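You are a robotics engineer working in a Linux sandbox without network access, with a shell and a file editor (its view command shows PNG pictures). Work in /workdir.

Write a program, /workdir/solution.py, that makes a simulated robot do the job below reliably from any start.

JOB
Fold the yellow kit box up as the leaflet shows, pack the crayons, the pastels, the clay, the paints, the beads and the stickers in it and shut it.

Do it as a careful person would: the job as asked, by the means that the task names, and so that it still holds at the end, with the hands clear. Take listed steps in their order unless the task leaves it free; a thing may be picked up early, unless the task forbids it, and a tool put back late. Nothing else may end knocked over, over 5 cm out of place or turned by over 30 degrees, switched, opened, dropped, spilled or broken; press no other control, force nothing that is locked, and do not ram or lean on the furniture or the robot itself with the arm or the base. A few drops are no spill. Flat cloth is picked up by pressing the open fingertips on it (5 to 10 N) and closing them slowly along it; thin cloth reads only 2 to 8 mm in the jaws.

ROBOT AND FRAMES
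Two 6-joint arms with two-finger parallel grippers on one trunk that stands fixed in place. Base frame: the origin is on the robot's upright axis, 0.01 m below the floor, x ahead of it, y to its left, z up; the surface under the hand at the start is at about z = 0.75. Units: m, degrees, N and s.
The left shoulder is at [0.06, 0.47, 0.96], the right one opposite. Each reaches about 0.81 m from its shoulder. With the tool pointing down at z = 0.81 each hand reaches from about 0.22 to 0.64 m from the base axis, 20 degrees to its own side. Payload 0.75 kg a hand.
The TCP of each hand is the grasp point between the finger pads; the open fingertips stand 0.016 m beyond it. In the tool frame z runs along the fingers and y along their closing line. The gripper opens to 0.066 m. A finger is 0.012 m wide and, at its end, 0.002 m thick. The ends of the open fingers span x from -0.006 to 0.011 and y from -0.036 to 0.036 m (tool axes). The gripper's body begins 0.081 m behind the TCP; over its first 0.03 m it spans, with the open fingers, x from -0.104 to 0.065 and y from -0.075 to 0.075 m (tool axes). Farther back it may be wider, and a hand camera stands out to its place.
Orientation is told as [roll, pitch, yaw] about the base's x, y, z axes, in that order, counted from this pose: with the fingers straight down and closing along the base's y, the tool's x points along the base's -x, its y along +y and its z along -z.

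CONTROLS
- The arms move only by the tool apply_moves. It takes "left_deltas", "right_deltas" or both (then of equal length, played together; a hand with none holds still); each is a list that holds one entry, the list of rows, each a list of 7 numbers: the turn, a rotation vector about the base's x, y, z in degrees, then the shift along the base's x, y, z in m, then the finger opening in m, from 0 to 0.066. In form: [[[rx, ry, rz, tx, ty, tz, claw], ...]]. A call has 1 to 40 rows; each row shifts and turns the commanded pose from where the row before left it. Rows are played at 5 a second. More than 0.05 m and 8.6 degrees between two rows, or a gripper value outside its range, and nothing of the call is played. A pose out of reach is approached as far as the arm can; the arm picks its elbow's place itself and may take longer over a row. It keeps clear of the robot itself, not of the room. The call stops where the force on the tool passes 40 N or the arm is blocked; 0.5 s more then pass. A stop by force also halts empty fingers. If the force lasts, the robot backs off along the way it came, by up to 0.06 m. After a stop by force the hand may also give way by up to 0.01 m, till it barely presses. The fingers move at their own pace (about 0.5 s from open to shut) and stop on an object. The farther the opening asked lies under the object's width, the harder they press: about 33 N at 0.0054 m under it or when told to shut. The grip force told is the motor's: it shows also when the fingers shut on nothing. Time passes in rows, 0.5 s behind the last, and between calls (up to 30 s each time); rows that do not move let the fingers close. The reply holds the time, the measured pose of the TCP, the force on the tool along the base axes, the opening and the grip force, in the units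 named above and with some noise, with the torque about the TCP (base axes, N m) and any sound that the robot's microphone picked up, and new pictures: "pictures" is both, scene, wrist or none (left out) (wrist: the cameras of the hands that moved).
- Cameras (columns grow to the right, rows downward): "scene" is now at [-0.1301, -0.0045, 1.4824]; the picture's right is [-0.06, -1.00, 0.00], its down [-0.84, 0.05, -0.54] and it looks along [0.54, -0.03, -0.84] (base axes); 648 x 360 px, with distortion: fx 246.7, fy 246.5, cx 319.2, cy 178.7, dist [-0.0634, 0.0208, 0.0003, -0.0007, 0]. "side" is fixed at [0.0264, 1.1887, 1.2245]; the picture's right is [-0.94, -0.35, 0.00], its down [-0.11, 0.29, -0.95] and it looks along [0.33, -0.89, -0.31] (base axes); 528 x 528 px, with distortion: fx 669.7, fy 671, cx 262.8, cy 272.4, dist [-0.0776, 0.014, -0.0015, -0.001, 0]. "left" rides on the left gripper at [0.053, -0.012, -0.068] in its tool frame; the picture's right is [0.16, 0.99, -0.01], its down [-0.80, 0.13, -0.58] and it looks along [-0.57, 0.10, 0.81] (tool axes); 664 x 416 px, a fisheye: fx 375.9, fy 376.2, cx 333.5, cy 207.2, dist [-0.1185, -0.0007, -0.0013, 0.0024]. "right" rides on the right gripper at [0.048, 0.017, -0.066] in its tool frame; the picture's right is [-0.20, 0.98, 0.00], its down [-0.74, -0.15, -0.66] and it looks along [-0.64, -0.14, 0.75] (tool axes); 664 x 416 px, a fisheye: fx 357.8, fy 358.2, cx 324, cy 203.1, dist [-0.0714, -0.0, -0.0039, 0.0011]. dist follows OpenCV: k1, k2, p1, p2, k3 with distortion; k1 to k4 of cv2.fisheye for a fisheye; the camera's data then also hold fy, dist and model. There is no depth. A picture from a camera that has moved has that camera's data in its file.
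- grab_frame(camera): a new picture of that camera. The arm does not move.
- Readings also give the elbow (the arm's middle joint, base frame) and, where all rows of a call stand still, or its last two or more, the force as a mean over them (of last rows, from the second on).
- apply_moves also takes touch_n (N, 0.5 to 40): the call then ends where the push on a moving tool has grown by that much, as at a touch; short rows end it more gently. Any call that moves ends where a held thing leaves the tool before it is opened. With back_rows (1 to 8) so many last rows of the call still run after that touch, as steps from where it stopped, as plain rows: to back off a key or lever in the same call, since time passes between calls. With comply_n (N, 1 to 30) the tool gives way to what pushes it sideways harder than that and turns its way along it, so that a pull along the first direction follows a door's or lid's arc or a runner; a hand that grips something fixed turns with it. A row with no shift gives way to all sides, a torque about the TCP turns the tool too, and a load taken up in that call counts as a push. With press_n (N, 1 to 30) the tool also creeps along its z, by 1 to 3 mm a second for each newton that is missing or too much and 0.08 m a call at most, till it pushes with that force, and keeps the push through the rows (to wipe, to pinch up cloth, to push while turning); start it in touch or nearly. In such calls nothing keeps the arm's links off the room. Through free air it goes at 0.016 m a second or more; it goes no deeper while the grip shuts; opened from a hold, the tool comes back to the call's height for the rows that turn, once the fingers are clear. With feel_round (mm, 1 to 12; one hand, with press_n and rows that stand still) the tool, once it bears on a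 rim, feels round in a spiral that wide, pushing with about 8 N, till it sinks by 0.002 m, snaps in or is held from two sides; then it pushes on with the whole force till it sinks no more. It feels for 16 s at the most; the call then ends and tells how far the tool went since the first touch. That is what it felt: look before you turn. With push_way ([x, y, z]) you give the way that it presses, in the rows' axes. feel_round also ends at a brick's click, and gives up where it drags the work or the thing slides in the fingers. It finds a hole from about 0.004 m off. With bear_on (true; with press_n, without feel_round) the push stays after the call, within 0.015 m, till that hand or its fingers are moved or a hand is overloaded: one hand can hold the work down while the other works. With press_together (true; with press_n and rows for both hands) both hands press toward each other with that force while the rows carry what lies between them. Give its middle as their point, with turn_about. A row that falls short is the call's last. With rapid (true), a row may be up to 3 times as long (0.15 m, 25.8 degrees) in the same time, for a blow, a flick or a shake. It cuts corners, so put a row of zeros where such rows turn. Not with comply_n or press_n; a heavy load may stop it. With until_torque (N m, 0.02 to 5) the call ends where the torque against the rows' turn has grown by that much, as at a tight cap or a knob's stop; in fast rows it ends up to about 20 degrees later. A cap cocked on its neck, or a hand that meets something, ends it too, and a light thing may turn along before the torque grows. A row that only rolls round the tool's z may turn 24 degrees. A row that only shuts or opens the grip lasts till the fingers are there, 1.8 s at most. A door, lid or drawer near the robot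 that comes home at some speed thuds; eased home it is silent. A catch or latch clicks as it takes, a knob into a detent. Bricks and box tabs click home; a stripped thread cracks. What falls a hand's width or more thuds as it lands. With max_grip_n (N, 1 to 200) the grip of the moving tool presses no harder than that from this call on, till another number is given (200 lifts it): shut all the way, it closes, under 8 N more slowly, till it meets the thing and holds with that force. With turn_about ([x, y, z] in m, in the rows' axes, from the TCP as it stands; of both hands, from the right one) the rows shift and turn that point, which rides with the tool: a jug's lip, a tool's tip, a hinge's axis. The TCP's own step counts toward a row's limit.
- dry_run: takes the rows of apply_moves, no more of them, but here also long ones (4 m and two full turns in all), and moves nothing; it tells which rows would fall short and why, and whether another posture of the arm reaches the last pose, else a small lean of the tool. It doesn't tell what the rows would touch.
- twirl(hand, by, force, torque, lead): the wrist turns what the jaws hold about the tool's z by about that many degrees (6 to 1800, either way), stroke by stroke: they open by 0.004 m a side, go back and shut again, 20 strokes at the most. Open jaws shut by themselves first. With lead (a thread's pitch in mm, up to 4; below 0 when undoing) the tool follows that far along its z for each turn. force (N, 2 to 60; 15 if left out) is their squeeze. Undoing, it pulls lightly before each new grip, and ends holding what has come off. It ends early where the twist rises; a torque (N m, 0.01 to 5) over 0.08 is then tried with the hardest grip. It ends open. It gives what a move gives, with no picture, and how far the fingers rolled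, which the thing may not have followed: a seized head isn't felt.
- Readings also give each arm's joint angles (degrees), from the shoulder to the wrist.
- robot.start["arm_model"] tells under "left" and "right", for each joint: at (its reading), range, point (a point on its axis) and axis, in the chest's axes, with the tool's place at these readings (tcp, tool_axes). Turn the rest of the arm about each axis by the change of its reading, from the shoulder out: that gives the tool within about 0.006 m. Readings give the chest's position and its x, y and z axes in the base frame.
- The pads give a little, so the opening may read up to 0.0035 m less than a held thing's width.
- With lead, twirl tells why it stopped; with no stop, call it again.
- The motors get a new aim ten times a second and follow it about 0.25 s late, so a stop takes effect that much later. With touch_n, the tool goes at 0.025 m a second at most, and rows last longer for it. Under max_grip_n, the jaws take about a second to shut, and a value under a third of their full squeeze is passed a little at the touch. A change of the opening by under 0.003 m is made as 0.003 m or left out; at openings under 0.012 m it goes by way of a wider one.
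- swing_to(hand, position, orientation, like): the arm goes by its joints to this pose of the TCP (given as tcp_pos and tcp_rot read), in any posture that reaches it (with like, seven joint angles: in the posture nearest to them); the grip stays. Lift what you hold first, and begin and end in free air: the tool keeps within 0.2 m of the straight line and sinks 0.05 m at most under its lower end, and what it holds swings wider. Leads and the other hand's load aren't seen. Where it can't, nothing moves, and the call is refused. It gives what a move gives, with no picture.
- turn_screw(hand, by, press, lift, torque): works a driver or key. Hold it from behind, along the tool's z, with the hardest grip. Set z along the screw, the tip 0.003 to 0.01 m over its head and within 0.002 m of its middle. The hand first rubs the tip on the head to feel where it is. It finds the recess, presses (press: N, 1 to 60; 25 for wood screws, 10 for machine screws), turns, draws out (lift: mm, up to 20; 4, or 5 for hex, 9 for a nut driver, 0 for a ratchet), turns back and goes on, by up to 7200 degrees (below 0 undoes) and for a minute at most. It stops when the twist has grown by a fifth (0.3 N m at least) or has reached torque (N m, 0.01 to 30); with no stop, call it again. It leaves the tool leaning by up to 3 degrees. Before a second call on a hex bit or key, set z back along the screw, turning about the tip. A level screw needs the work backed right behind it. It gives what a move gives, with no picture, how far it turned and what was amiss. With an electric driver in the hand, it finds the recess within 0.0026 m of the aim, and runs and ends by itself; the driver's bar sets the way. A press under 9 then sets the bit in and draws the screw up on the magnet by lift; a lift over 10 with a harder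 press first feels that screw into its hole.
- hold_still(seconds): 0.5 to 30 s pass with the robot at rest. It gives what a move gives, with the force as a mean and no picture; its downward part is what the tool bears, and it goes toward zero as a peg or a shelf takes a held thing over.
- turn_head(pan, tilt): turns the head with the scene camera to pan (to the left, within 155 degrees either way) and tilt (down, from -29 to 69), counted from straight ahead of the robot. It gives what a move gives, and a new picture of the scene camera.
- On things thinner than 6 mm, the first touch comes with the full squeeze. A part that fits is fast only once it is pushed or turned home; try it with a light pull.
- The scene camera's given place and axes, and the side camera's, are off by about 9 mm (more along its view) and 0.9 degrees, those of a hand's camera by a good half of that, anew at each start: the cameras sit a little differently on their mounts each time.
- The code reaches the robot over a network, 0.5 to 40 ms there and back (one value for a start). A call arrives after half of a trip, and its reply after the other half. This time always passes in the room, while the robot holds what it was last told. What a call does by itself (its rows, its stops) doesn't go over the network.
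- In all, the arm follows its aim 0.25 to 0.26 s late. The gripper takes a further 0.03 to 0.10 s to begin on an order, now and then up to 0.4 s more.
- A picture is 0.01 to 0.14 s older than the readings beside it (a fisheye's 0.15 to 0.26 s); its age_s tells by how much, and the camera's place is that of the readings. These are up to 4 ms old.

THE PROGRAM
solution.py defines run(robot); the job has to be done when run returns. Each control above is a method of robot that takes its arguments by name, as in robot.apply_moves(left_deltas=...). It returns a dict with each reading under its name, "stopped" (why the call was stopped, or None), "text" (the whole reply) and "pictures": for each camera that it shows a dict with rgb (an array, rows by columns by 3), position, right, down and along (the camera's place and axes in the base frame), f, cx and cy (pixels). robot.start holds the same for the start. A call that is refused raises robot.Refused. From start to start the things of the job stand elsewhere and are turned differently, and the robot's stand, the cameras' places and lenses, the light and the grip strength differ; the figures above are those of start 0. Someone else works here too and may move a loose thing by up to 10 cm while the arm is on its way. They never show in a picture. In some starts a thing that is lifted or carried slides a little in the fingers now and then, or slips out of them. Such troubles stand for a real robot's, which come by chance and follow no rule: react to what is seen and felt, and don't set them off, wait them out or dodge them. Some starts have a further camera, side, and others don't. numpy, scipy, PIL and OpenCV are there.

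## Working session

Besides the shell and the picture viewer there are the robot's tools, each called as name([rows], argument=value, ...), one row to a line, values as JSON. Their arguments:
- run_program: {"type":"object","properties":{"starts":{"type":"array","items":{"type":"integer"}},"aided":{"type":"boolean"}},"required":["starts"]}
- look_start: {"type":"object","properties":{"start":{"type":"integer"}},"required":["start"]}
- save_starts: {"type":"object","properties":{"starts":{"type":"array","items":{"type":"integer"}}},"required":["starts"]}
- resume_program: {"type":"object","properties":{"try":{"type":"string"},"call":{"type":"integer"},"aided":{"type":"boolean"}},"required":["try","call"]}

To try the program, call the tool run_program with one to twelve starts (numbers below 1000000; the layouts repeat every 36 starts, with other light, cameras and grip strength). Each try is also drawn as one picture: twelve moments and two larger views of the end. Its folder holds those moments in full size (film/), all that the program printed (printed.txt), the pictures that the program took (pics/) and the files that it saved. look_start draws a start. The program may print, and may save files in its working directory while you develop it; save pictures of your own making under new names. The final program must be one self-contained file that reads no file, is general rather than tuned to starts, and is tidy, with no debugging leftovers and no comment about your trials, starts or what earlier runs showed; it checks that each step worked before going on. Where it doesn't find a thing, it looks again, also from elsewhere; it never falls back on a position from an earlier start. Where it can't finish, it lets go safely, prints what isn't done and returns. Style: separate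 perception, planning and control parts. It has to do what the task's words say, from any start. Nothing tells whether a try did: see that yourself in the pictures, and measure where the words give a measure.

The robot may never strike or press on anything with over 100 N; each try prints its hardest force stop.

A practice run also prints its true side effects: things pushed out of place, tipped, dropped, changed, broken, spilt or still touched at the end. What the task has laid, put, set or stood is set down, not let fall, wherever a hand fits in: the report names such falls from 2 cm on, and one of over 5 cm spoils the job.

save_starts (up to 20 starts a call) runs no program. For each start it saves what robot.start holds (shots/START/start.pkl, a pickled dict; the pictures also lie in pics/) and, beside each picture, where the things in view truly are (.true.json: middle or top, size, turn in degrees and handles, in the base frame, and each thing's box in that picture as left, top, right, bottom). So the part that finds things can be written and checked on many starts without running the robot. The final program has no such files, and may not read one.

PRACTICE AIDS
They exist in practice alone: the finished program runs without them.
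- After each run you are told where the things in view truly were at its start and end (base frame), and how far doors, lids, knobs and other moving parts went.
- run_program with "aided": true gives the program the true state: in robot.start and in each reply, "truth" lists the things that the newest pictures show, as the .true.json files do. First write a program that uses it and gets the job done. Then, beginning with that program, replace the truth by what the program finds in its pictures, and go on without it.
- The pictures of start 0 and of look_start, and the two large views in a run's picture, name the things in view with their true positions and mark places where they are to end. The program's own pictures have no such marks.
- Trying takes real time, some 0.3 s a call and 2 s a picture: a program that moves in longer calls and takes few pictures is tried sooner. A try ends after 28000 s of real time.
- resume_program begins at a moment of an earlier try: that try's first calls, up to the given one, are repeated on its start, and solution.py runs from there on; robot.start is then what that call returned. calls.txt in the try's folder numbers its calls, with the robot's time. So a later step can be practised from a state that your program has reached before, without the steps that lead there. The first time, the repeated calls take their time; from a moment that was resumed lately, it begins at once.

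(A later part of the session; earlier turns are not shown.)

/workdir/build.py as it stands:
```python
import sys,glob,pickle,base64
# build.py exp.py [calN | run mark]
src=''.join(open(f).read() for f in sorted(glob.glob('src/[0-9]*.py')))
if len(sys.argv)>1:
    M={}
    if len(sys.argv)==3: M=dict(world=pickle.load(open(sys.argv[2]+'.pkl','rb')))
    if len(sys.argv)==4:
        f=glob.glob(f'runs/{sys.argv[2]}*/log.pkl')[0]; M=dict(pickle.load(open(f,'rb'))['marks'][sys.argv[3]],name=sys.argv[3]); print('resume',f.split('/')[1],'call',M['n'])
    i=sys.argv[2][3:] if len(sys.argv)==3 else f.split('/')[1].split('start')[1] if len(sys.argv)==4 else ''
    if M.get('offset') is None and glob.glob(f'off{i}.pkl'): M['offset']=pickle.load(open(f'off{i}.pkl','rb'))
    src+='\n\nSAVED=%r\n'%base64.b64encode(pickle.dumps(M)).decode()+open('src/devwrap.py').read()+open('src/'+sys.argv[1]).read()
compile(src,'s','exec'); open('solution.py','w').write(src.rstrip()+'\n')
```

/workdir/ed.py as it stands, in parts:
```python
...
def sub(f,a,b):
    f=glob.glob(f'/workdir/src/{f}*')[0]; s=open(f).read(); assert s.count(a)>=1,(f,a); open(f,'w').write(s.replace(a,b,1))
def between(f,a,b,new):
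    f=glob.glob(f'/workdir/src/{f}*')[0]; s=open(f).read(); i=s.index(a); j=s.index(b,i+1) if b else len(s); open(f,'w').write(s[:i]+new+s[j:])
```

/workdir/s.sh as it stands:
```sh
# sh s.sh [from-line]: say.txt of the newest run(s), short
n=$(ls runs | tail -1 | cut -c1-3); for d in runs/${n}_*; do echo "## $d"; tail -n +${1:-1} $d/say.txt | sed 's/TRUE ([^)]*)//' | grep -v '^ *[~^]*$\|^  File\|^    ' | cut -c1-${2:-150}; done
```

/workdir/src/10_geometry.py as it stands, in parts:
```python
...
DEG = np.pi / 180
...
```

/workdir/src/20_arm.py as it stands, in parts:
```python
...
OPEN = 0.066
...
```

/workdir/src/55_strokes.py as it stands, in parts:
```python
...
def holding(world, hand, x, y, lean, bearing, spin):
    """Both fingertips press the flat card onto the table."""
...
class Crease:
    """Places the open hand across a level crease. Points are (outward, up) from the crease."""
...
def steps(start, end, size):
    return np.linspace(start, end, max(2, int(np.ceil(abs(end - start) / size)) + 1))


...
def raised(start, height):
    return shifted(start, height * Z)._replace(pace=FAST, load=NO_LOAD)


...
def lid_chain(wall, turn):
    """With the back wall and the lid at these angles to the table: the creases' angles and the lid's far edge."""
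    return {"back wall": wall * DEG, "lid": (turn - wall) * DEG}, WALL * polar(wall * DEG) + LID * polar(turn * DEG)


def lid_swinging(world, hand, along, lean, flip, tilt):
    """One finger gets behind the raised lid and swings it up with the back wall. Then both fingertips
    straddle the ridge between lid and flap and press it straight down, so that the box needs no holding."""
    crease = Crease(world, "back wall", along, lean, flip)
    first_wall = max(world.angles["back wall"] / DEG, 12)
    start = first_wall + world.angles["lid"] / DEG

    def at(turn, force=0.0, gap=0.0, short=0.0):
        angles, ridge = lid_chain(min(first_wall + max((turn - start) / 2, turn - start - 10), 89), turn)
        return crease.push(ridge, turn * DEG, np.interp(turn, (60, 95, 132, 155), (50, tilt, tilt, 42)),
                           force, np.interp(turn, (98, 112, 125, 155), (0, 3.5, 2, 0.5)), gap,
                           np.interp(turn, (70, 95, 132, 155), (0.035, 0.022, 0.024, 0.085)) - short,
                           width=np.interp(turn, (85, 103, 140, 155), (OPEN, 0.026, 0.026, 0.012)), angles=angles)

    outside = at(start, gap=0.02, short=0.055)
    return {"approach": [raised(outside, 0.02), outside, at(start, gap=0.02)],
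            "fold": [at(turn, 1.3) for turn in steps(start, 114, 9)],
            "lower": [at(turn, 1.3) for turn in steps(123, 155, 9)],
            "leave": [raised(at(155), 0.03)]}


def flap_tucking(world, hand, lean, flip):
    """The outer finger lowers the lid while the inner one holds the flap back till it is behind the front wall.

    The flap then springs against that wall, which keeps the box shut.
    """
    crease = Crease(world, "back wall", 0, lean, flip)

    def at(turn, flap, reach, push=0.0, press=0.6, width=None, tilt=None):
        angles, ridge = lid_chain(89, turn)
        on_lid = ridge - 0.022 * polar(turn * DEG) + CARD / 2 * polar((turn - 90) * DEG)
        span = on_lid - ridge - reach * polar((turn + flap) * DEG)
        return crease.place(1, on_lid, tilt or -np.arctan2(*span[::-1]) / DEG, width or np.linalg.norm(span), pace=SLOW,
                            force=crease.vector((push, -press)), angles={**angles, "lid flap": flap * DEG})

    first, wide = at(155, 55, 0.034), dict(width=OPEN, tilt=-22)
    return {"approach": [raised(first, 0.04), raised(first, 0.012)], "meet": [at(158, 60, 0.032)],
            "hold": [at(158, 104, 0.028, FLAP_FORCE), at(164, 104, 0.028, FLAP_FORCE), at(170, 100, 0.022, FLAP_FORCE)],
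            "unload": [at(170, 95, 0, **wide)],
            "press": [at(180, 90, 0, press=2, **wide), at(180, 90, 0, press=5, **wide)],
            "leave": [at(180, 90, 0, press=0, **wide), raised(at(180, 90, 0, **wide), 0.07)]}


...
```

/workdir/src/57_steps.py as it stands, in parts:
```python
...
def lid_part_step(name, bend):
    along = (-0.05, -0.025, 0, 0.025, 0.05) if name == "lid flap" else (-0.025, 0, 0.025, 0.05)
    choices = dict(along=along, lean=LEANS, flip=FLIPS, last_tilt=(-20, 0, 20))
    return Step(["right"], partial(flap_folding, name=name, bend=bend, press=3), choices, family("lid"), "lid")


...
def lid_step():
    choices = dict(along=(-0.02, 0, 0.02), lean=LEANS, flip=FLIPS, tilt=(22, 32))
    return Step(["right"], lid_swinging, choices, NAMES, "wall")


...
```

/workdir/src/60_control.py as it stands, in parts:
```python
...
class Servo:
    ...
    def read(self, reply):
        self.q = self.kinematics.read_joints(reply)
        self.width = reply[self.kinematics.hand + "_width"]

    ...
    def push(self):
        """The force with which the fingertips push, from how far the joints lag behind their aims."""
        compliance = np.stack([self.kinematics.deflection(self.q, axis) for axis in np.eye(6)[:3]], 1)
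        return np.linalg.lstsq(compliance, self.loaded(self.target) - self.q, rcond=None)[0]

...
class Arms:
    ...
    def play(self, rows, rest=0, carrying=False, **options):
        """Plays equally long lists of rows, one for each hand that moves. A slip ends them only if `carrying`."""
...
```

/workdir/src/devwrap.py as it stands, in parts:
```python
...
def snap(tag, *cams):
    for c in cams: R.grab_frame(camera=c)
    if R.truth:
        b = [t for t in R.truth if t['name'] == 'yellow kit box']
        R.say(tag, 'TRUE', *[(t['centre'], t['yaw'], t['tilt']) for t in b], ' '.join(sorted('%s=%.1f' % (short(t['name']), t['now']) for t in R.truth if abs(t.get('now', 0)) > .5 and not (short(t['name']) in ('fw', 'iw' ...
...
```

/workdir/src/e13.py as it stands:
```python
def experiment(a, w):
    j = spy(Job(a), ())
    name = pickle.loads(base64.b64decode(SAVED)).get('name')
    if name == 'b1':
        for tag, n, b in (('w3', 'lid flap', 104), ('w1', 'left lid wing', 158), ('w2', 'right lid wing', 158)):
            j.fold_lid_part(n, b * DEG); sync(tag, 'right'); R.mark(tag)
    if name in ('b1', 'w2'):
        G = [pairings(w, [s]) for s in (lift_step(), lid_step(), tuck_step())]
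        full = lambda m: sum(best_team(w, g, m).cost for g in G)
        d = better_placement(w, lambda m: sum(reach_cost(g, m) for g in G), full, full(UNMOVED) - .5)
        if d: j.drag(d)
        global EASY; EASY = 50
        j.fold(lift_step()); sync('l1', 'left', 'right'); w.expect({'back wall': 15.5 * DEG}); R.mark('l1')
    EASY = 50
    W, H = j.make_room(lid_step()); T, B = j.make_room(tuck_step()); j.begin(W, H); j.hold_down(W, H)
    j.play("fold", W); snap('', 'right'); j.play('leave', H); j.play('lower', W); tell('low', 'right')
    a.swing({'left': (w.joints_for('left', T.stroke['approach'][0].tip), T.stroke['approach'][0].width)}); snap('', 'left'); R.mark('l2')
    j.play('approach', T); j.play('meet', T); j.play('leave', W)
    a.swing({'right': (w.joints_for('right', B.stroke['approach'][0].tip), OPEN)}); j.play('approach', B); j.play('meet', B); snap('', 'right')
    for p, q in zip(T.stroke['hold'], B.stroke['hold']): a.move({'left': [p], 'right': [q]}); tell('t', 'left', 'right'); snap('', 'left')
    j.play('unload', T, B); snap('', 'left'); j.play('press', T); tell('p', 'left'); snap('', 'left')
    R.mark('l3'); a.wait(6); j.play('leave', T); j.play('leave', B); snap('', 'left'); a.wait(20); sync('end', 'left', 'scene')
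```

```bash
cd /workdir && cat src/70_job.py src/devwrap.py src/e14.py
```

```text
# ======================================================================================
# The job
# ======================================================================================
SETTING_TIME = 6  # seconds for which a crease is held so that it keeps its share of the bend
KEPT_SHARE = 0.595
OVERSHOOT = 11 * MM  # a pushing finger that gets this far beyond its aim has lost the card


class Job:
    def __init__(self, arms):
        self.arms, self.world, self.robot = arms, arms.world, arms.robot

    def make_room(self, *steps):
        """Plans a step; slides the box first if the hands cannot do it well where it stands."""
        for drags_left in (3, 2, 1, 0):
            pairs = pairings(self.world, steps)
            team = best_team(self.world, pairs)
            drag = team.cost > EASY and drags_left and better_placement(
                self.world, partial(reach_cost, pairs), lambda motion: best_team(self.world, pairs, motion).cost, team.cost - 0.5)
            if not drag:
                break
            self.drag(drag)
        if team is NO_TEAM:
            raise Failure("there is no room for both hands")
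        return team[1:]

    def drag(self, plan):
        self.begin(plan)
        self.play("grip", plan, max_grip_n=25, rest=4)
        self.play("drag", plan, rest=1)
        self.world.move_box(plan.make.keywords["motion"])
        self.play("release", plan, max_grip_n=200)
        self.play("leave", plan)

    def play(self, phase, *plans, **options):
        paths = {plan.hand: plan.stroke[phase] for plan in plans if phase in plan.stroke}
        if paths:
            self.arms.move(paths, **options)

    def begin(self, *plans):
        firsts = {plan.hand: plan.stroke["approach"][0] for plan in plans}
        self.arms.swing({hand: (self.world.joints_for(hand, firsts[hand].tip), firsts[hand].width) if hand in firsts
                         else (PARKED[hand], OPEN) for hand in HANDS})
        self.play("approach", *plans, rest=1)
        self.arms.settle(plans[0].hand)

    def hold_down(self, worker, holder):
        """The holding hand presses the box down and leans against the push that is to come."""
        pushes = [point.load * [1, 1, 0, 0, 0, 0] for phase in worker.stroke.values() for point in phase]
        hold = holder.stroke["hold"][0]
        self.arms.land({plan.hand: plan.stroke["land"][0] for plan in (worker, holder) if "land" in plan.stroke})
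        self.play("grip", holder, rest=3)
        self.arms.move({holder.hand: [hold, hold._replace(load=hold.load - 0.5 * max(pushes, key=np.linalg.norm))]})

    def pry(self, worker):
        """Gets the outer finger under a flat flap's edge and lifts it; tells whether the flap came along."""
        arms, hand, jog = self.arms, worker.hand, worker.stroke["jog"][0]
        inward, table = unit(jog.load[:3] * [1, 1, 0]), arms.lower_finger(hand)[2]
        wanted = jog.tip[2, 3] - worker.stroke["land"][0].tip[2, 3]
        self.play("wedge", worker)
        R.say('wedge %.1f in %.1f' % ((arms.lower_finger(hand)[2] - table) / MM, arms.miss(hand) @ inward / MM))
        if arms.miss(hand) @ inward > OVERSHOOT:
            return False
        for _ in range(4):
            arms.move({hand: [jog]}, rest=1)
            rise = arms.lower_finger(hand)[2] - table
            R.say('rise %.1f in %.1f' % (rise / MM, arms.miss(hand) @ inward / MM))
            if rise > 0.65 * wanted:
                break
            jog = shifted(jog, (wanted - rise) * Z)
        if arms.miss(hand) @ inward < OVERSHOOT:
            arms.offsets[hand] = arms.offsets[hand] + np.clip(arms.miss(hand) @ inward, -5 * MM, 5 * MM) * inward
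        for phase in ("back", "wedge", "lift", "retreat", "wedge", "lift"):
            self.play(phase, worker)
        return arms.miss(hand) @ inward < OVERSHOOT

    def fold(self, step):
        worker, holder = self.make_room(step)
        self.begin(worker, holder)
        self.hold_down(worker, holder)
        if "wedge" in worker.stroke:
            for _ in range(4):
                if self.pry(worker):
                    break
                self.play("retreat", worker)
                self.arms.land({worker.hand: worker.stroke["land"][0]})
        else:
            self.play("grip", worker, rest=3)
            self.play("lift", worker)
        self.play("fold", worker)
        self.arms.wait(SETTING_TIME)
        self.play("unload", worker)
        self.play("leave", worker)
        self.play("leave", holder)

    def fold_side(self, side):
        self.fold(side_step(side + " side"))
        self.world.expect({side + " side": 87 * DEG, **{f"{side} {end} ear": -14 * DEG for end in ("front", "back")}})

    def fold_ear(self, name, bend):
        self.fold(ear_step(name, bend))
        self.world.expect({name: KEPT_SHARE * bend})

    def raise_front(self):
        self.fold(front_step())
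        self.world.expect(front_chain(52 * DEG, 83 * DEG)[0])

    def lock_front(self):
        worker, holder = self.make_room(lock_step())
        self.begin(worker, holder)
        self.hold_down(worker, holder)
        self.play("fold", worker)
        clicks = self.arms.clicks
        for _ in range(4):
            for phase, grip in (("close", 30), ("squeeze", 30), ("squeeze", 10), ("drag", 10), ("home", 20), ("reopen", 20)):
                self.play(phase, worker, max_grip_n=grip, rest=7)
            if self.arms.clicks > clicks:
                break
        self.play("leave", worker, max_grip_n=200)
        self.play("leave", holder)
        self.world.expect({**front_chain(np.pi / 2, np.pi)[0], **{f"{side} {part}": np.pi / 2 for side in HANDS for part in ("side", "front ear")}})

    def fold_lid_part(self, name, bend):
        self.fold(lid_part_step(name, bend))
        self.world.expect({name: KEPT_SHARE * bend})


import pickle, time, base64, traceback
np.set_printoptions(precision=1, suppress=True, linewidth=200)
class Recorder:
    """dev only: logs every call and checkpoints"""
    def __init__(s, robot, n0=0):
        s.r = robot; s.start = robot.start; s.Refused = robot.Refused; s.n = n0; s.log = []; s.marks = {}; s.ctx = None; s.truth = robot.start.get('truth'); s.lines = []
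        s.rec('start', {}, robot.start)
    def rec(s, name, kw, res):
        e = {k: v for k, v in res.items() if k not in ('pictures', 'text')}
        e['pictures'] = {c: {k: v for k, v in p.items() if k != 'rgb'} for c, p in res.get('pictures', {}).items()}
        e['extra'] = [l for l in res['text'].split('\n') if not l.startswith(('left', 'right', 'chest', 'head', 'time', 'taken'))]
        e.update(n=s.n, call=name, kw=kw)
        if e['extra']: s.say('   !', e['extra'])
        if s.ctx:
            a = s.ctx; e['state'] = a.world.state.copy(); e['mounts'] = dict(a.world.mounts)
            e['servo'] = {h: dict(q=v.q, w=v.width, target=tuple(v.target), lean=v.lean.copy(), bias=v.bias.copy(), command=v.command) for h, v in a.servos.items()}
        if res.get('truth'): s.truth = res['truth']
        if 'time_s' in res: s.last = res
        s.log.append(e)
    def say(s, *a): s.lines.append(f'[{s.n}] ' + ' '.join(map(str, a)))
    def __getattr__(s, name):
        def f(**kw):
            res = getattr(s.r, name)(**kw); s.n += 1; s.rec(name, kw, res); return res
        return f
    def mark(s, name, extra=None):
        a = s.ctx
        s.marks[name] = pickle.loads(pickle.dumps(dict(n=s.n, extra=extra, world=(a.world.state, a.world.covariance, a.world.mounts), things={k: tuple(v) for k, v in a.world.things.items()}, offset=s.__dict__.get('offset'), outline=a.world.table_outline,
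            servo={h: dict(q=v.q, width=v.width, target=tuple(v.target), lean=v.lean, bias=v.bias, command=v.command) for h, v in a.servos.items()})))
        s.say('== mark', name, 't', s.last['time_s'] if 'last' in s.__dict__ else '')
    def save(s):
        pickle.dump(dict(log=s.log, marks=s.marks), open('log.pkl', 'wb')); open('say.txt', 'w').write('\n'.join(s.lines) + '\n')
def restore(robot, M):
    rec = Recorder(robot, M.get('n', 0)); w = World({h: Kinematics(h) for h in HANDS})
    if 'world' in M: w.state, w.covariance, w.mounts = M['world']
    w.things = {k: Solid(*v) for k, v in M.get('things', {}).items()}; rec.offset = M.get('offset'); w.table_outline = M.get('outline', w.table_outline)
    if 'servo' in M:
        a = Arms.__new__(Arms); a.robot, a.world, a.servos, a.offsets, a.clicks = rec, w, {}, dict.fromkeys(HANDS, 0 * Z), 0
        for h, d in M['servo'].items():
            v = Servo.__new__(Servo); v.__dict__.update(d, kinematics=w.kinematics[h], target=Row(*d['target'])); a.servos[h] = v
    else: a = Arms(rec, w)
    rec.ctx = a
    global R; R = rec
    return a
def tell(tag, *hands):
    a = R.ctx; B = inverse(a.world.box)
    for h in hands:
        R.say(tag, h[0], 'at', transform(B, a.tip(h)[:3, 3]) / MM, 'miss', B[:3, :3] @ a.miss(h) / MM, 'push', B[:3, :3] @ a.servos[h].push(), 'F', np.round(B[:3, :3] @ R.last[h + '_wrist_force']).astype(int), 'w %.0f' % (a.servos[h].width / MM))
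def short(n): return ''.join(x[0] for x in n.replace('yellow kit box ', '').split())
def snap(tag, *cams):
    for c in cams: R.grab_frame(camera=c)
    if R.truth:
        b = [t for t in R.truth if t['name'] == 'yellow kit box']
        R.say(tag, 'TRUE', *[(t['centre'], t['yaw'], t['tilt']) for t in b], ' '.join(sorted('%s=%.1f' % (short(t['name']), t['now']) for t in R.truth if abs(t.get('now', 0)) > .5 and not (short(t['name']) in ('fw', 'iw', 'wt', 'lfe', 'rfe', 'ls', 'rs') and R.ctx.world.angles['lid flap'] > 1))))
def run(robot):
    a = restore(robot, pickle.loads(base64.b64decode(SAVED)))
    try: experiment(a, a.world)
    except Exception: R.say(traceback.format_exc()[-900:])
    finally: R.save()
def tool(w, p, pointing, closing, off=0):
    z = unit(pointing); y = unit(np.array(closing) - z * (z @ closing))
    return w.box @ pose(np.array(p) * MM - y * off, np.stack([np.cross(y, z), y, z], 1))
def lean(d, a): return -Z * np.cos(a * DEG) - unit(d) * np.sin(a * DEG)
def now(n): return ([x['now'] for x in R.truth if x['name'].endswith(n)] + [np.nan])[0]
def spy(job, pics=()):
    play, begin = job.play, job.begin
    def wrapped(phase, W, *more, **kw):
        r = play(phase, W, *more, **kw)
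        if phase in pics and phase in W.stroke: tell(phase, W.hand); snap(phase, W.hand)
        return r
    def begun(*plans):
        R.say('plan', *['%s %.2f %s' % (p.hand[0], p.cost, [v for k, v in p.make.keywords.items() if k not in ('motion', 'bend', 'press')]) for p in plans]); return begin(*plans)
    def dragged(p, drag=job.drag):
        drag(p); b = job.world.part('box'); sync('dragged', 'left', 'right'); d = job.world.part('box') - b; R.say('drag error', d[3:5] / MM, '%.1f' % (d[2] / DEG))
    job.play, job.begin, job.drag = wrapped, begun, dragged
    return job
def true_pose(T, angles):
    F = panel_frames(angles); A = []; B = []
    for t in T:
        n = t['name'].replace('yellow kit box ', '')
        if n == 'yellow kit box': A.append((0, 0)); B.append(t['centre'][:2])
        if n in HINGES: A.append(transform(F[n], PANELS[n].pivot)[:2]); B.append(t['pivot'][:2])
    A = np.array(A); B = np.array(B); a = A - A.mean(0); b = B - B.mean(0)
    M = pose(axes=rotation(Z * np.arctan2((a[:, 0] * b[:, 1] - a[:, 1] * b[:, 0]).sum(), (a * b).sum()))); M[:2, 3] = B.mean(0) - M[:2, :2] @ A.mean(0)
    return M
def sync(tag, *cams):
    """dev only: box pose and hinges from the truth; OFFSET = my frame from true frame"""
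    w = R.ctx.world; T = []
    for c in cams: R.grab_frame(camera=c); T += [t for t in R.truth if t['name'] not in [u['name'] for u in T]]
    R.truth = T; snap(tag)
    if 'MOCK' in globals(): return
    w.expect({t['name'][15:]: t['now'] * DEG for t in T if 'now' in t})
    B = R.offset @ true_pose(T, w.angles)
    w.state[w.slots['box'][2:5]] = np.arctan2(B[1, 0], B[0, 0]), B[0, 3], B[1, 3]
def calibrated(a):
    Watcher(a).calibrate(); w = a.world; R.offset = w.box @ inverse(pose(w.table * Z) @ true_pose(R.start['truth'], {})); R.mark('cal')
    T = {t['name']: t for t in R.start['truth']}
    R.say('table %.4f' % w.table, 'leaflet' in w.things, *[(transform(inverse(R.offset), w.things[n].pose[:3, 3]) - T[n]['centre'])[:2] / MM if n in w.things and n in T else n for n in PACKS])
def experiment(a, w):
    j = spy(Job(a), ())
    play = j.play
    def stepped(phase, W, *m, **kw):
        if phase in ('lift', 'fold') and 'wedge' in W.stroke:
            for k, p in enumerate(W.stroke[phase]):
                a.move({W.hand: [p]})
                if k < 5:
                    R.grab_frame(camera='right'); B = inverse(w.box)
                    R.say(phase, '%.0f' % (p.angles['right lid wing'] / DEG), now('right lid wing'), now('box lid'), transform(B, a.lower_finger('right')) / MM, B[:3, :3] @ a.servos['right'].push(), np.round(B[:3, :3] @ R.last['right_wrist_force']))
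        else:
            play(phase, W, *m, **kw)
            if phase in ('back', 'wedge'): R.grab_frame(camera='right'); R.say(phase, now('right lid wing'))
    j.play = stepped
    j.fold_lid_part('right lid wing', 160 * DEG); sync('w2', 'right'); R.mark('w2'); R.say(a.servos['right'].q / DEG)
```

```bash
cd /workdir && cat ed.py
python3 - <<'E'
from ed import *
between('55', 'def lid_swinging', 'def flap_tucking', '''def lid_swinging(world, hand, along, lean, flip, tilt):
    """One finger gets behind the raised lid and swings it up with the back wall. Then the other one
    comes down on the flap, so that the push goes straight down and the box needs no holding."""
    crease = Crease(world, "back wall", along, lean, flip)
    first_wall, flap = max(world.angles["back wall"] / DEG, 12), world.angles["lid flap"]
    start = first_wall + world.angles["lid"] / DEG

    def at(turn, force=0.0, gap=0.0, short=0.0, width=OPEN):
        angles, ridge = lid_chain(min(first_wall + max((turn - start) / 2, turn - start - 10), 89), turn)
        return crease.push(ridge, turn * DEG, np.interp(turn, (60, 116, 134, 155), (50, tilt, tilt - 18, 42)),
                           force, np.interp(turn, (98, 116, 125, 155), (0, 2.5, 2, 0.5)), gap,
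                           np.interp(turn, (70, 100, 134, 155), (0.035, 0.02, 0.02, 0.085)) - short, width=width, angles=angles)

    outside, astride = at(start, gap=0.02, short=0.055), 0.02 * np.sin(flap) / np.sin(flap + (tilt - 64) * DEG)
    return {"approach": [raised(outside, 0.02), outside, at(start, gap=0.02)],
            "fold": [at(turn, 1.3) for turn in steps(start, 116, 9)],
            "straddle": [at(116, 1.3, width=astride)],
            "lower": [at(turn, 1.3, width=width) for turn, width in ((125, astride), (134, astride), (145, 0.02), (155, 0.012))],
            "leave": [raised(at(155, width=0.012), 0.03)]}


''')
sub('57', 'tilt=(22, 32))', 'tilt=(38, 45))')
sub('57', 'bend=bend, press=3), choices', 'bend=bend, press=3 * (bend > np.pi * 0.7)), choices')
s = open('src/e13.py').read()
s = s.replace("'lid flap', 104", "'lid flap', 88").replace("""j.play("fold", W); snap('', 'right');""", """j.play("fold", W, rest=2); snap('', 'right'); j.play('straddle', W, rest=3); snap('', 'right');""")
open('src/e13.py', 'w').write(s)
E
grep -n "def lid_swinging" -A3 src/55_strokes.py | head; grep -c "def flap_tucking" src/55_strokes.py; python3 build.py e13.py 040_start9 b1 && python3 mock.py 9 | tail -3; grep plan /tmp/mock/say.txt; cat src/60_control.py
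```

```text
import glob
def sub(f,a,b):
    f=glob.glob(f'/workdir/src/{f}*')[0]; s=open(f).read(); assert s.count(a)>=1,(f,a); open(f,'w').write(s.replace(a,b,1))
def between(f,a,b,new):
    f=glob.glob(f'/workdir/src/{f}*')[0]; s=open(f).read(); i=s.index(a); j=s.index(b,i+1) if b else len(s); open(f,'w').write(s[:i]+new+s[j:])
265:def lid_swinging(world, hand, along, lean, flip, tilt):
266-    """One finger gets behind the raised lid and swings it up with the back wall. Then the other one
267-    comes down on the flap, so that the push goes straight down and the box needs no holding."""
268-    crease = Crease(world, "back wall", along, lean, flip)
1
resume 040_start9 call 187
ok time 321 calls 138 pics 21
[187] plan r 0.05 ['lid flap', -0.05, 0, -1, -20] l 1.30 [0.04, 0.17, 28, -25, 180]
[213] plan r 0.10 ['left lid wing', 0, 10, 1, 20] l 1.30 [0.04, 0.17, 28, -25, 180]
[239] plan l 0.05 ['right side', 0, 0, -1]
[251] plan r 0.22 ['right lid wing', 0.025, 10, -1, 20] l 0.37 [0.0, 0.17, 28, -25, 180]
[277] plan l 0.12 ['right side', -0.05, 0, -1]
[289] plan r 0.10 ['right lid wing', 0, 15, -1] l 0.53 [0.03, 30, -1]
[305] plan r 2.60 [0, 0, -1, 45] l 0.53 [0.03, 30, -1]
# ======================================================================================
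# Control
# ======================================================================================
Row = namedtuple("Row", "q width load heading", defaults=(None,))


class Servo:
    """Leads one soft arm's command by its sag and its friction, so that the joints arrive where they should."""

    def __init__(self, kinematics, reply):
        self.kinematics = kinematics
        self.read(reply)
        self.target = Row(self.q, OPEN, NO_LOAD)
        self.lean, self.bias = np.zeros(6), np.zeros(6)
        self.command = kinematics.forward(self.aim(self.q) + START_LEAD)

    def read(self, reply):
        self.q = self.kinematics.read_joints(reply)
        self.width = reply[self.kinematics.hand + "_width"]

    def aim(self, q):
        load = self.kinematics.gravity_load(q)
        return q - SAG_PER_LOAD * load + self.lean * (FRICTION + FRICTION_PER_LOAD * np.abs(load)) + self.bias

    def loaded(self, row):
        return row.q + self.kinematics.deflection(row.q, row.load)

    def advance(self, row):
        """The robot's row of seven numbers that leads on to this target."""
        loaded = self.loaded(row)
        if row.heading is None:
            change = (loaded - self.loaded(self.target)) / (0.04 * DEG) + (loaded - row.q) / (0.5 * DEG)
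        else:
            change = 0.25 * np.sign(self.kinematics.solve(pose(MM * row.heading) @ self.kinematics.forward(row.q), row.q) - row.q)
        self.lean = np.clip(self.lean + change, -1, 1)
        self.bias *= np.exp(-np.abs(row.q - self.target.q)[:5].max() / (40 * DEG))
        command = self.kinematics.forward(self.aim(loaded))
        turn = rotation_vector(command[:3, :3] @ self.command[:3, :3].T) / DEG
        deltas = np.r_[turn, command[:3, 3] - self.command[:3, 3], row.width]
        self.target, self.command = row, command
        return deltas

    def push(self):
        """The force with which the fingertips push, from how far the joints lag behind their aims."""
        compliance = np.stack([self.kinematics.deflection(self.q, axis) for axis in np.eye(6)[:3]], 1)
        return np.linalg.lstsq(compliance, self.loaded(self.target) - self.q, rcond=None)[0]

    def correct(self):
        """Learns from where the joints came to rest in free air."""
        error = self.target.q - self.q
        off = np.abs(error) > DEG * np.array([0.08, 0.08, 0.12, 0.2, 0.2, 0.5])
        self.bias += np.clip(error, -DEG, DEG) * off * np.where(error * self.lean > 0, 0.8, 0.3)
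        self.lean = np.sign(error) * off

    def recover(self):
        """After a stop the robot has put its command back to where the arm stands."""
        self.target = Row(self.q, self.target.width, NO_LOAD)
        self.lean, self.bias = np.zeros(6), np.zeros(6)
        self.command = self.kinematics.forward(self.aim(self.q))


class Arms:
    """Moves the fingertips of both hands along true paths and takes pictures."""

    def __init__(self, robot, world):
        self.robot, self.world = robot, world
        self.servos = {hand: Servo(world.kinematics[hand], robot.start) for hand in HANDS}
        self.offsets, self.clicks = dict.fromkeys(HANDS, 0 * Z), 0

    def tip(self, hand):
        return self.world.tip(hand, self.servos[hand].q)

    def target(self, hand):
        return self.world.tip(hand, self.servos[hand].target.q)

    def miss(self, hand):
        return self.tip(hand)[:3, 3] - self.target(hand)[:3, 3]

    def lower_finger(self, hand):
        tip, width = self.tip(hand), self.servos[hand].width
        return tip[:3, 3] - np.sign(tip[2, 1]) * tip[:3, 1] * width / 2

    def views(self, reply):
        joints = {hand: servo.q for hand, servo in self.servos.items()}
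        widths = {hand: servo.width for hand, servo in self.servos.items()}
        return [View(camera, picture, joints, widths) for camera, picture in reply["pictures"].items()
                if camera != "side"]

    def look(self, *cameras):
        return [view for camera in cameras for view in self.views(self.robot.grab_frame(camera=camera))]

    def note(self, reply):
        """Takes in the readings of a reply; raises if the robot stopped."""
        self.clicks += reply["text"].count("click")
        for servo in self.servos.values():
            servo.read(reply)
            if reply["stopped"]:
                servo.recover()
        if reply["stopped"]:
            raise (Slip if "left the tool" in reply["stopped"] else Failure)(reply["stopped"])
        return reply

    def wait(self, seconds):
        self.note(self.robot.hold_still(seconds=seconds))

    def play(self, rows, rest=0, carrying=False, **options):
        """Plays equally long lists of rows, one for each hand that moves. A slip ends them only if `carrying`."""
        rows = {hand: part + part[-1:] * rest for hand, part in rows.items()}
        deltas = np.array([[self.servos[hand].advance(row) for row in part] for hand, part in rows.items()])
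        size = np.maximum(np.linalg.norm(deltas[..., :3], axis=2) / 8.5, np.linalg.norm(deltas[..., 3:6], axis=2) / 0.049)
        pieces = np.maximum(np.ceil(size.max(0)), 1).astype(int)
        deltas[..., :6] /= pieces[None, :, None]
        deltas = np.round(np.repeat(deltas, pieces, 1), 9)
        both = {hand: rows.get(hand, [servo.target] * len(pieces)) for hand, servo in self.servos.items()}
        for first in range(0, deltas.shape[1], 40):
            lists = {hand + "_deltas": [part[first:first + 40].tolist()] for hand, part in zip(rows, deltas)}
            try:
                self.note(self.robot.apply_moves(**lists, **options))
            except Slip as stop:
                if carrying:
                    raise
                played = first + int(re.findall(r"row (\d+)", f"{stop} row 40")[0])
                done = min(np.searchsorted(np.cumsum(pieces), played), len(pieces) - 1)
                return self.play({hand: part[done:] for hand, part in both.items()}, carrying=len(pieces) == 1, **options)

    def move(self, paths, rest=0, **options):
        """Follows straight lines through waypoints; the hands reach their n-th waypoints together."""
        rows = {hand: [self.servos[hand].target] for hand in paths}
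        for leg in zip(*([shifted(goal, self.offsets[hand]) for goal in path] for hand, path in paths.items())):
            starts = [self.world.tip(hand, rows[hand][-1].q) for hand in paths]
            count = 1
            for start, goal in zip(starts, leg):
                distance, angle = separation(start, goal.tip)
                count = max(count, int(np.ceil(max(distance / goal.pace, angle / min(7 * DEG, 8 * goal.pace)) - 0.2)))
            for hand, start, goal in zip(paths, starts, leg):
                before = rows[hand][-1]
                for share in np.arange(1, count + 1) / count:
                    q = self.world.joints_for(hand, blend(start, goal.tip, share), rows[hand][-1].q)
                    if q[2] < KINK + DEG or np.any(q < JOINT_RANGE[0]) or np.any(q > JOINT_RANGE[1]):
                        raise Failure(f"the {hand} hand cannot reach its way")
                    rows[hand].append(Row(q, before.width + share * (goal.width - before.width),
                                          before.load + share * (goal.load - before.load), goal.heading))
        self.play({hand: part[1:] for hand, part in rows.items()}, rest, **options)

    def land(self, goals):
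        """Lets the hands sink under their waypoints' loads till they bear; later moves keep to the height found."""
        self.offsets.update({hand: self.offsets[hand] * [1, 1, 0] + LANDING * Z for hand in goals})
        for _ in range(8):
            if not goals:
                return
            self.move({hand: [goal] for hand, goal in goals.items()}, rest=1)
            for hand in goals:
                self.offsets[hand] = self.offsets[hand] + self.miss(hand) * Z
            goals = {hand: goal for hand, goal in goals.items() if abs(self.miss(hand)[2]) > 0.5 * MM}

    def swing(self, goals, rest=0):
        """Moves by the joints through free air; `goals` holds joint angles and an opening for a hand."""
        self.offsets.update(dict.fromkeys(goals, 0 * Z))
        before = {hand: self.servos[hand].target[:2] for hand in HANDS}
        rows = {hand: [] for hand in HANDS}
        for station in Room(self.world).route(before, goals):
            count = 0
            for hand in HANDS:
                tips = [self.world.tip(hand, q) for q in np.linspace(before[hand][0], station[hand][0], 9)]
                distance, angle = 8 * np.max([separation(a, b) for a, b in zip(tips, tips[1:])], 0)
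                count = max(count, int(np.ceil(max(distance / 0.042, angle / (8 * DEG), 1e-3))))
            for hand in HANDS:
                rows[hand] += [Row(q, station[hand][1], NO_LOAD)
                               for q in np.linspace(before[hand][0], station[hand][0], count + 1)[1:]]
            before = station
        self.play({hand: rows[hand] for hand in goals}, rest)

    def settle(self, *hands, within=1.5 * MM):
        """Works off what is left of the hands' errors in free air."""
        for _ in range(4):
            off = [hand for hand in hands if np.linalg.norm(self.miss(hand)) > within]
            if not off:
                return
            for hand in off:
                self.servos[hand].correct()
            self.play({hand: [self.servos[hand].target] for hand in off}, rest=1)
```

resume_program(try="040_start9", call=187, aided=true)

```text
start 9: the program ran to its end; ended at 656 s after 138 calls; force stops 0; side effects: none; picture: runs/055_start9/film.png
truly, at the start (base frame, m): yellow kit box middle [0.421, 0.06, 0.745], turned -173.0 degrees; crayons middle [0.346, -0.393, 0.752], turned -129.0 degrees; yellow kit box inside top [0.421, 0.058, 0.746], turned -173.0 degrees; pastels middle [0.629, -0.228, 0.753], turned -126.0 degrees; clay middle [0.633, -0.349, 0.754], turned -35.0 degrees; paints middle [0.657, 0.436, 0.753], turned -178.0 degrees; beads middle [0.622, 0.316, 0.754], turned -177.0 degrees; stickers middle [0.562, 0.41, 0.751], turned 159.0 degrees; yellow kit box right front ear middle [0.286, 0.161, 0.745], turned to -0.0 degrees (shut 90.0, open 0.0); yellow kit box front wall middle [0.407, 0.176, 0.745], turned to -0.0 degrees (shut 90.0, open 0.0); yellow kit box wall top middle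 [0.403, 0.204, 0.745], turned to -0.0 degrees (shut 90.0, open 0.0); yellow kit box right side middle [0.3, 0.045, 0.745], turned to 0.0 degrees (shut 90.0, open 0.0); yellow kit box inner wall middle [0.4, 0.232, 0.745], turned to 0.0 degrees (shut 90.0, open 0.0); yellow kit box left front ear middle [0.527, 0.191, 0.745], turned to -0.0 degrees (shut 90.0, open 0.0); yellow kit box right back ear middle [0.315, -0.071, 0.745], turned to 0.0 degrees (shut 90.0, open 0.0); yellow kit box left side middle [0.542, 0.075, 0.745], turned to 0.0 degrees (shut 90.0, open 0.0)
truly, at the end (base frame, m): yellow kit box middle [0.428, -0.025, 0.745], turned -172.0 degrees; crayons middle [0.338, -0.491, 0.752], turned -130.0 degrees; yellow kit box inside top [0.428, -0.027, 0.747], turned -172.0 degrees; pastels middle [0.629, -0.228, 0.753], turned -126.0 degrees; clay middle [0.633, -0.349, 0.754], turned -35.0 degrees; paints middle [0.657, 0.436, 0.753], turned -178.0 degrees; beads middle [0.622, 0.316, 0.754], turned -177.0 degrees; stickers middle [0.562, 0.41, 0.751], turned 159.0 degrees; yellow kit box wall top middle [0.415, 0.062, 0.796], turned to 78.0 degrees (shut 90.0, open 0.0); yellow kit box back wall middle [0.442, -0.117, 0.77], turned to 87.6 degrees (shut 90.0, open 0.0); yellow kit box inner wall middle [0.416, 0.059, 0.772], turned to 101.0 degrees (shut 90.0, open 0.0); yellow kit box front wall middle [0.415, 0.066, 0.77], turned to 89.6 degrees (shut 90.0, open 0.0); yellow kit box lid flap middle [0.416, 0.054, 0.768], turned to 85.2 degrees (shut 90.0, open 0.0); yellow kit box left back ear middle [0.509, -0.102, 0.77], turned to 89.7 degrees (shut 90.0, open 0.0); yellow kit box right back ear middle [0.373, -0.123, 0.77], turned to 89.7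 degrees (shut 90.0, open 0.0); yellow kit box right front ear middle [0.349, 0.052, 0.77], turned to 89.6 degrees (shut 90.0, open 0.0)
truly, parts that move: yellow kit box right front ear turns from 90 (shut) to 0 (open) degrees: -0 at the start, -0 to 89.7 on the way, 89.6 at the end; yellow kit box front wall turns from 90 (shut) to 0 (open) degrees: -0 at the start, -0 to 90.2 on the way, 89.6 at the end; yellow kit box wall top turns from 90 (shut) to 0 (open) degrees: -0 at the start, -0 to 79.2 on the way, 78 at the end; yellow kit box right side turns from 90 (shut) to 0 (open) degrees: 0 at the start, 0 to 89 on the way, 89 at the end; yellow kit box inner wall turns from 90 (shut) to 0 (open) degrees: 0 at the start, 0 to 101.7 on the way, 101 at the end; yellow kit box left front ear turns from 90 (shut) to 0 (open) degrees: -0 at the start, -0 to 89.7 on the way, 89.6 at the end; yellow kit box right back ear turns from 90 (shut) to 0 (open) degrees: 0 at the start, 0 to 92.3 on the way, 89.7 at the end; yellow kit box left side turns from 90 (shut) to 0 (open) degrees: 0 at the start, 0 to 88.8 on the way, 88.8 at the end
```

```bash
cd /workdir && sh s.sh 1 130 | grep -v 'rise\|drag' | tail -70
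```

```text
## runs/055_start9
[187] plan r 0.05 ['lid flap', -0.05, 0, -1, -20] l 1.30 [0.04, 0.17, 28, -25, 180]
[195] wedge -0.0 in 1.4
[208] w3  lbe=85.0 lf=55.8 rbe=89.5 rs=88.7
[208] == mark w3 t 404.6
[208] plan r 0.10 ['left lid wing', 0, 10, 1, 20] l 1.46 [0.04, 0.17, 28, -25, 180]
[214] wedge 0.3 in 4.4
[227] w1  lbe=85.0 lf=55.8 llw=95.8 rbe=89.5 rs=88.7
[227] == mark w1 t 445.0
[227] plan l 0.05 ['right side', 0, 0, -1]
[238] plan r 0.23 ['right lid wing', 0.025, 10, -1, 20] l 0.38 [0.0, 0.17, 28, -25, 180]
[245] wedge 0.6 in 0.2
[260] w2  lbe=85.0 lf=55.7 llw=95.7 ls=88.7 rbe=89.4 rlw=93.2
[260] == mark w2 t 517.9
[260] plan l 0.10 ['right side', -0.05, 0, -1]
[268] plan r 0.09 ['right lid wing', 0, 15, -1] l 0.49 [0.03, 30, -1]
[284] l1  fw=89.5 iw=100.7 l=-1.7 lf=55.6 lfe=89.6 rbe=89.4 rlw=93.2 rs=89.0 wt=78.3
[284] == mark l1 t 568.5
[284] plan r 2.63 [0, 0, -1, 45] l 0.50 [0.03, 30, -1]
[295]   fw=90.1 iw=101.7 l=22.7 lf=55.6 llw=95.7 rlw=93.2 rs=89.0 wt=78.7
[297]   fw=90.0 iw=101.7 l=24.2 lf=62.8 llw=95.7 rlw=93.2 rs=89.0 wt=78.7
[299] low r at [-1.5  5.  95.8] miss [-1.5 -2.4  1.1] push [-1.2 -0.9 -2.9] F [-1  0  5] w 12
[301]   fw=89.6 iw=101.0 l=71.1 lf=56.1 llw=95.7 ls=88.8 rlw=93.2 wt=78.0
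[301] == mark l2 t 604.9
[308]   bw=90.6 fw=89.6 iw=101.0 l=69.1 lbe=90.5 lf=56.0 rbe=91.0 wt=78.0
[309] t l at [  2.8 -57.2 100. ] miss [2.8 3.8 0.4] push [0.4 1.8 0.6] F [-8  6 -3] w 33
[309] t r at [-17.4 102.3  53.3] miss [-17.4   5.8  23.3] push [ -1.6  -7.3 -17.3] F [ 0 12 11] w 66
[310]   bw=90.6 fw=89.6 iw=101.0 l=69.5 lbe=91.8 lf=92.7 rbe=92.3 rfe=89.6 wt=78.0
[311] t l at [  4.6 -60.2  82.8] miss [ 4.6  5.  -0.5] push [-0.5  3.2 -0.6] F [-1 -3  4] w 33
[311] t r at [-17.2 101.9  53.3] miss [-17.2   5.4  23.3] push [ -1.3  -7.  -17.1] F [ 1 10 10] w 65
[312]   bw=90.6 fw=89.6 iw=101.0 l=75.3 lbe=91.8 lf=95.9 rbe=92.3 rfe=89.6 wt=78.0
[313] t l at [  3.6 -65.8  66.8] miss [ 3.6  2.8 -2.9] push [-0.3  3.2  0.7] F [  4 -11   4] w 28
[313] t r at [-13.8  96.3  53.6] miss [-13.8  -0.2  23.6] push [ -1.4  -6.  -16.6] F [0 7 9] w 66
[314]   bw=90.6 fw=89.6 iw=101.0 l=80.6 lbe=91.8 lf=97.0 rbe=92.3 rfe=89.6 wt=78.0
[316]   bw=86.8 fw=89.5 iw=101.0 l=84.9 lbe=89.3 lf=91.2 rbe=89.3 rfe=89.6 wt=78.0
[317] p l at [  0.1 -94.1  34.5] miss [ 0.1 -3.2 -6.1] push [ 0.3 -0.1 -0.6] F [-1  1  4] w 66
[318]   bw=88.2 fw=89.6 iw=101.0 l=94.0 lbe=90.5 lf=85.9 rbe=90.4 rfe=89.6 wt=78.0
[318] == mark l3 t 625.9
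[322]   bw=87.6 fw=89.6 iw=101.0 lbe=89.7 lf=85.2 rbe=89.7 rfe=89.6 wt=78.0
[325] end  bw=87.6 fw=89.6 iw=101.0 lbe=89.7 lf=85.2 rbe=89.7 rfe=89.6 wt=78.0
```

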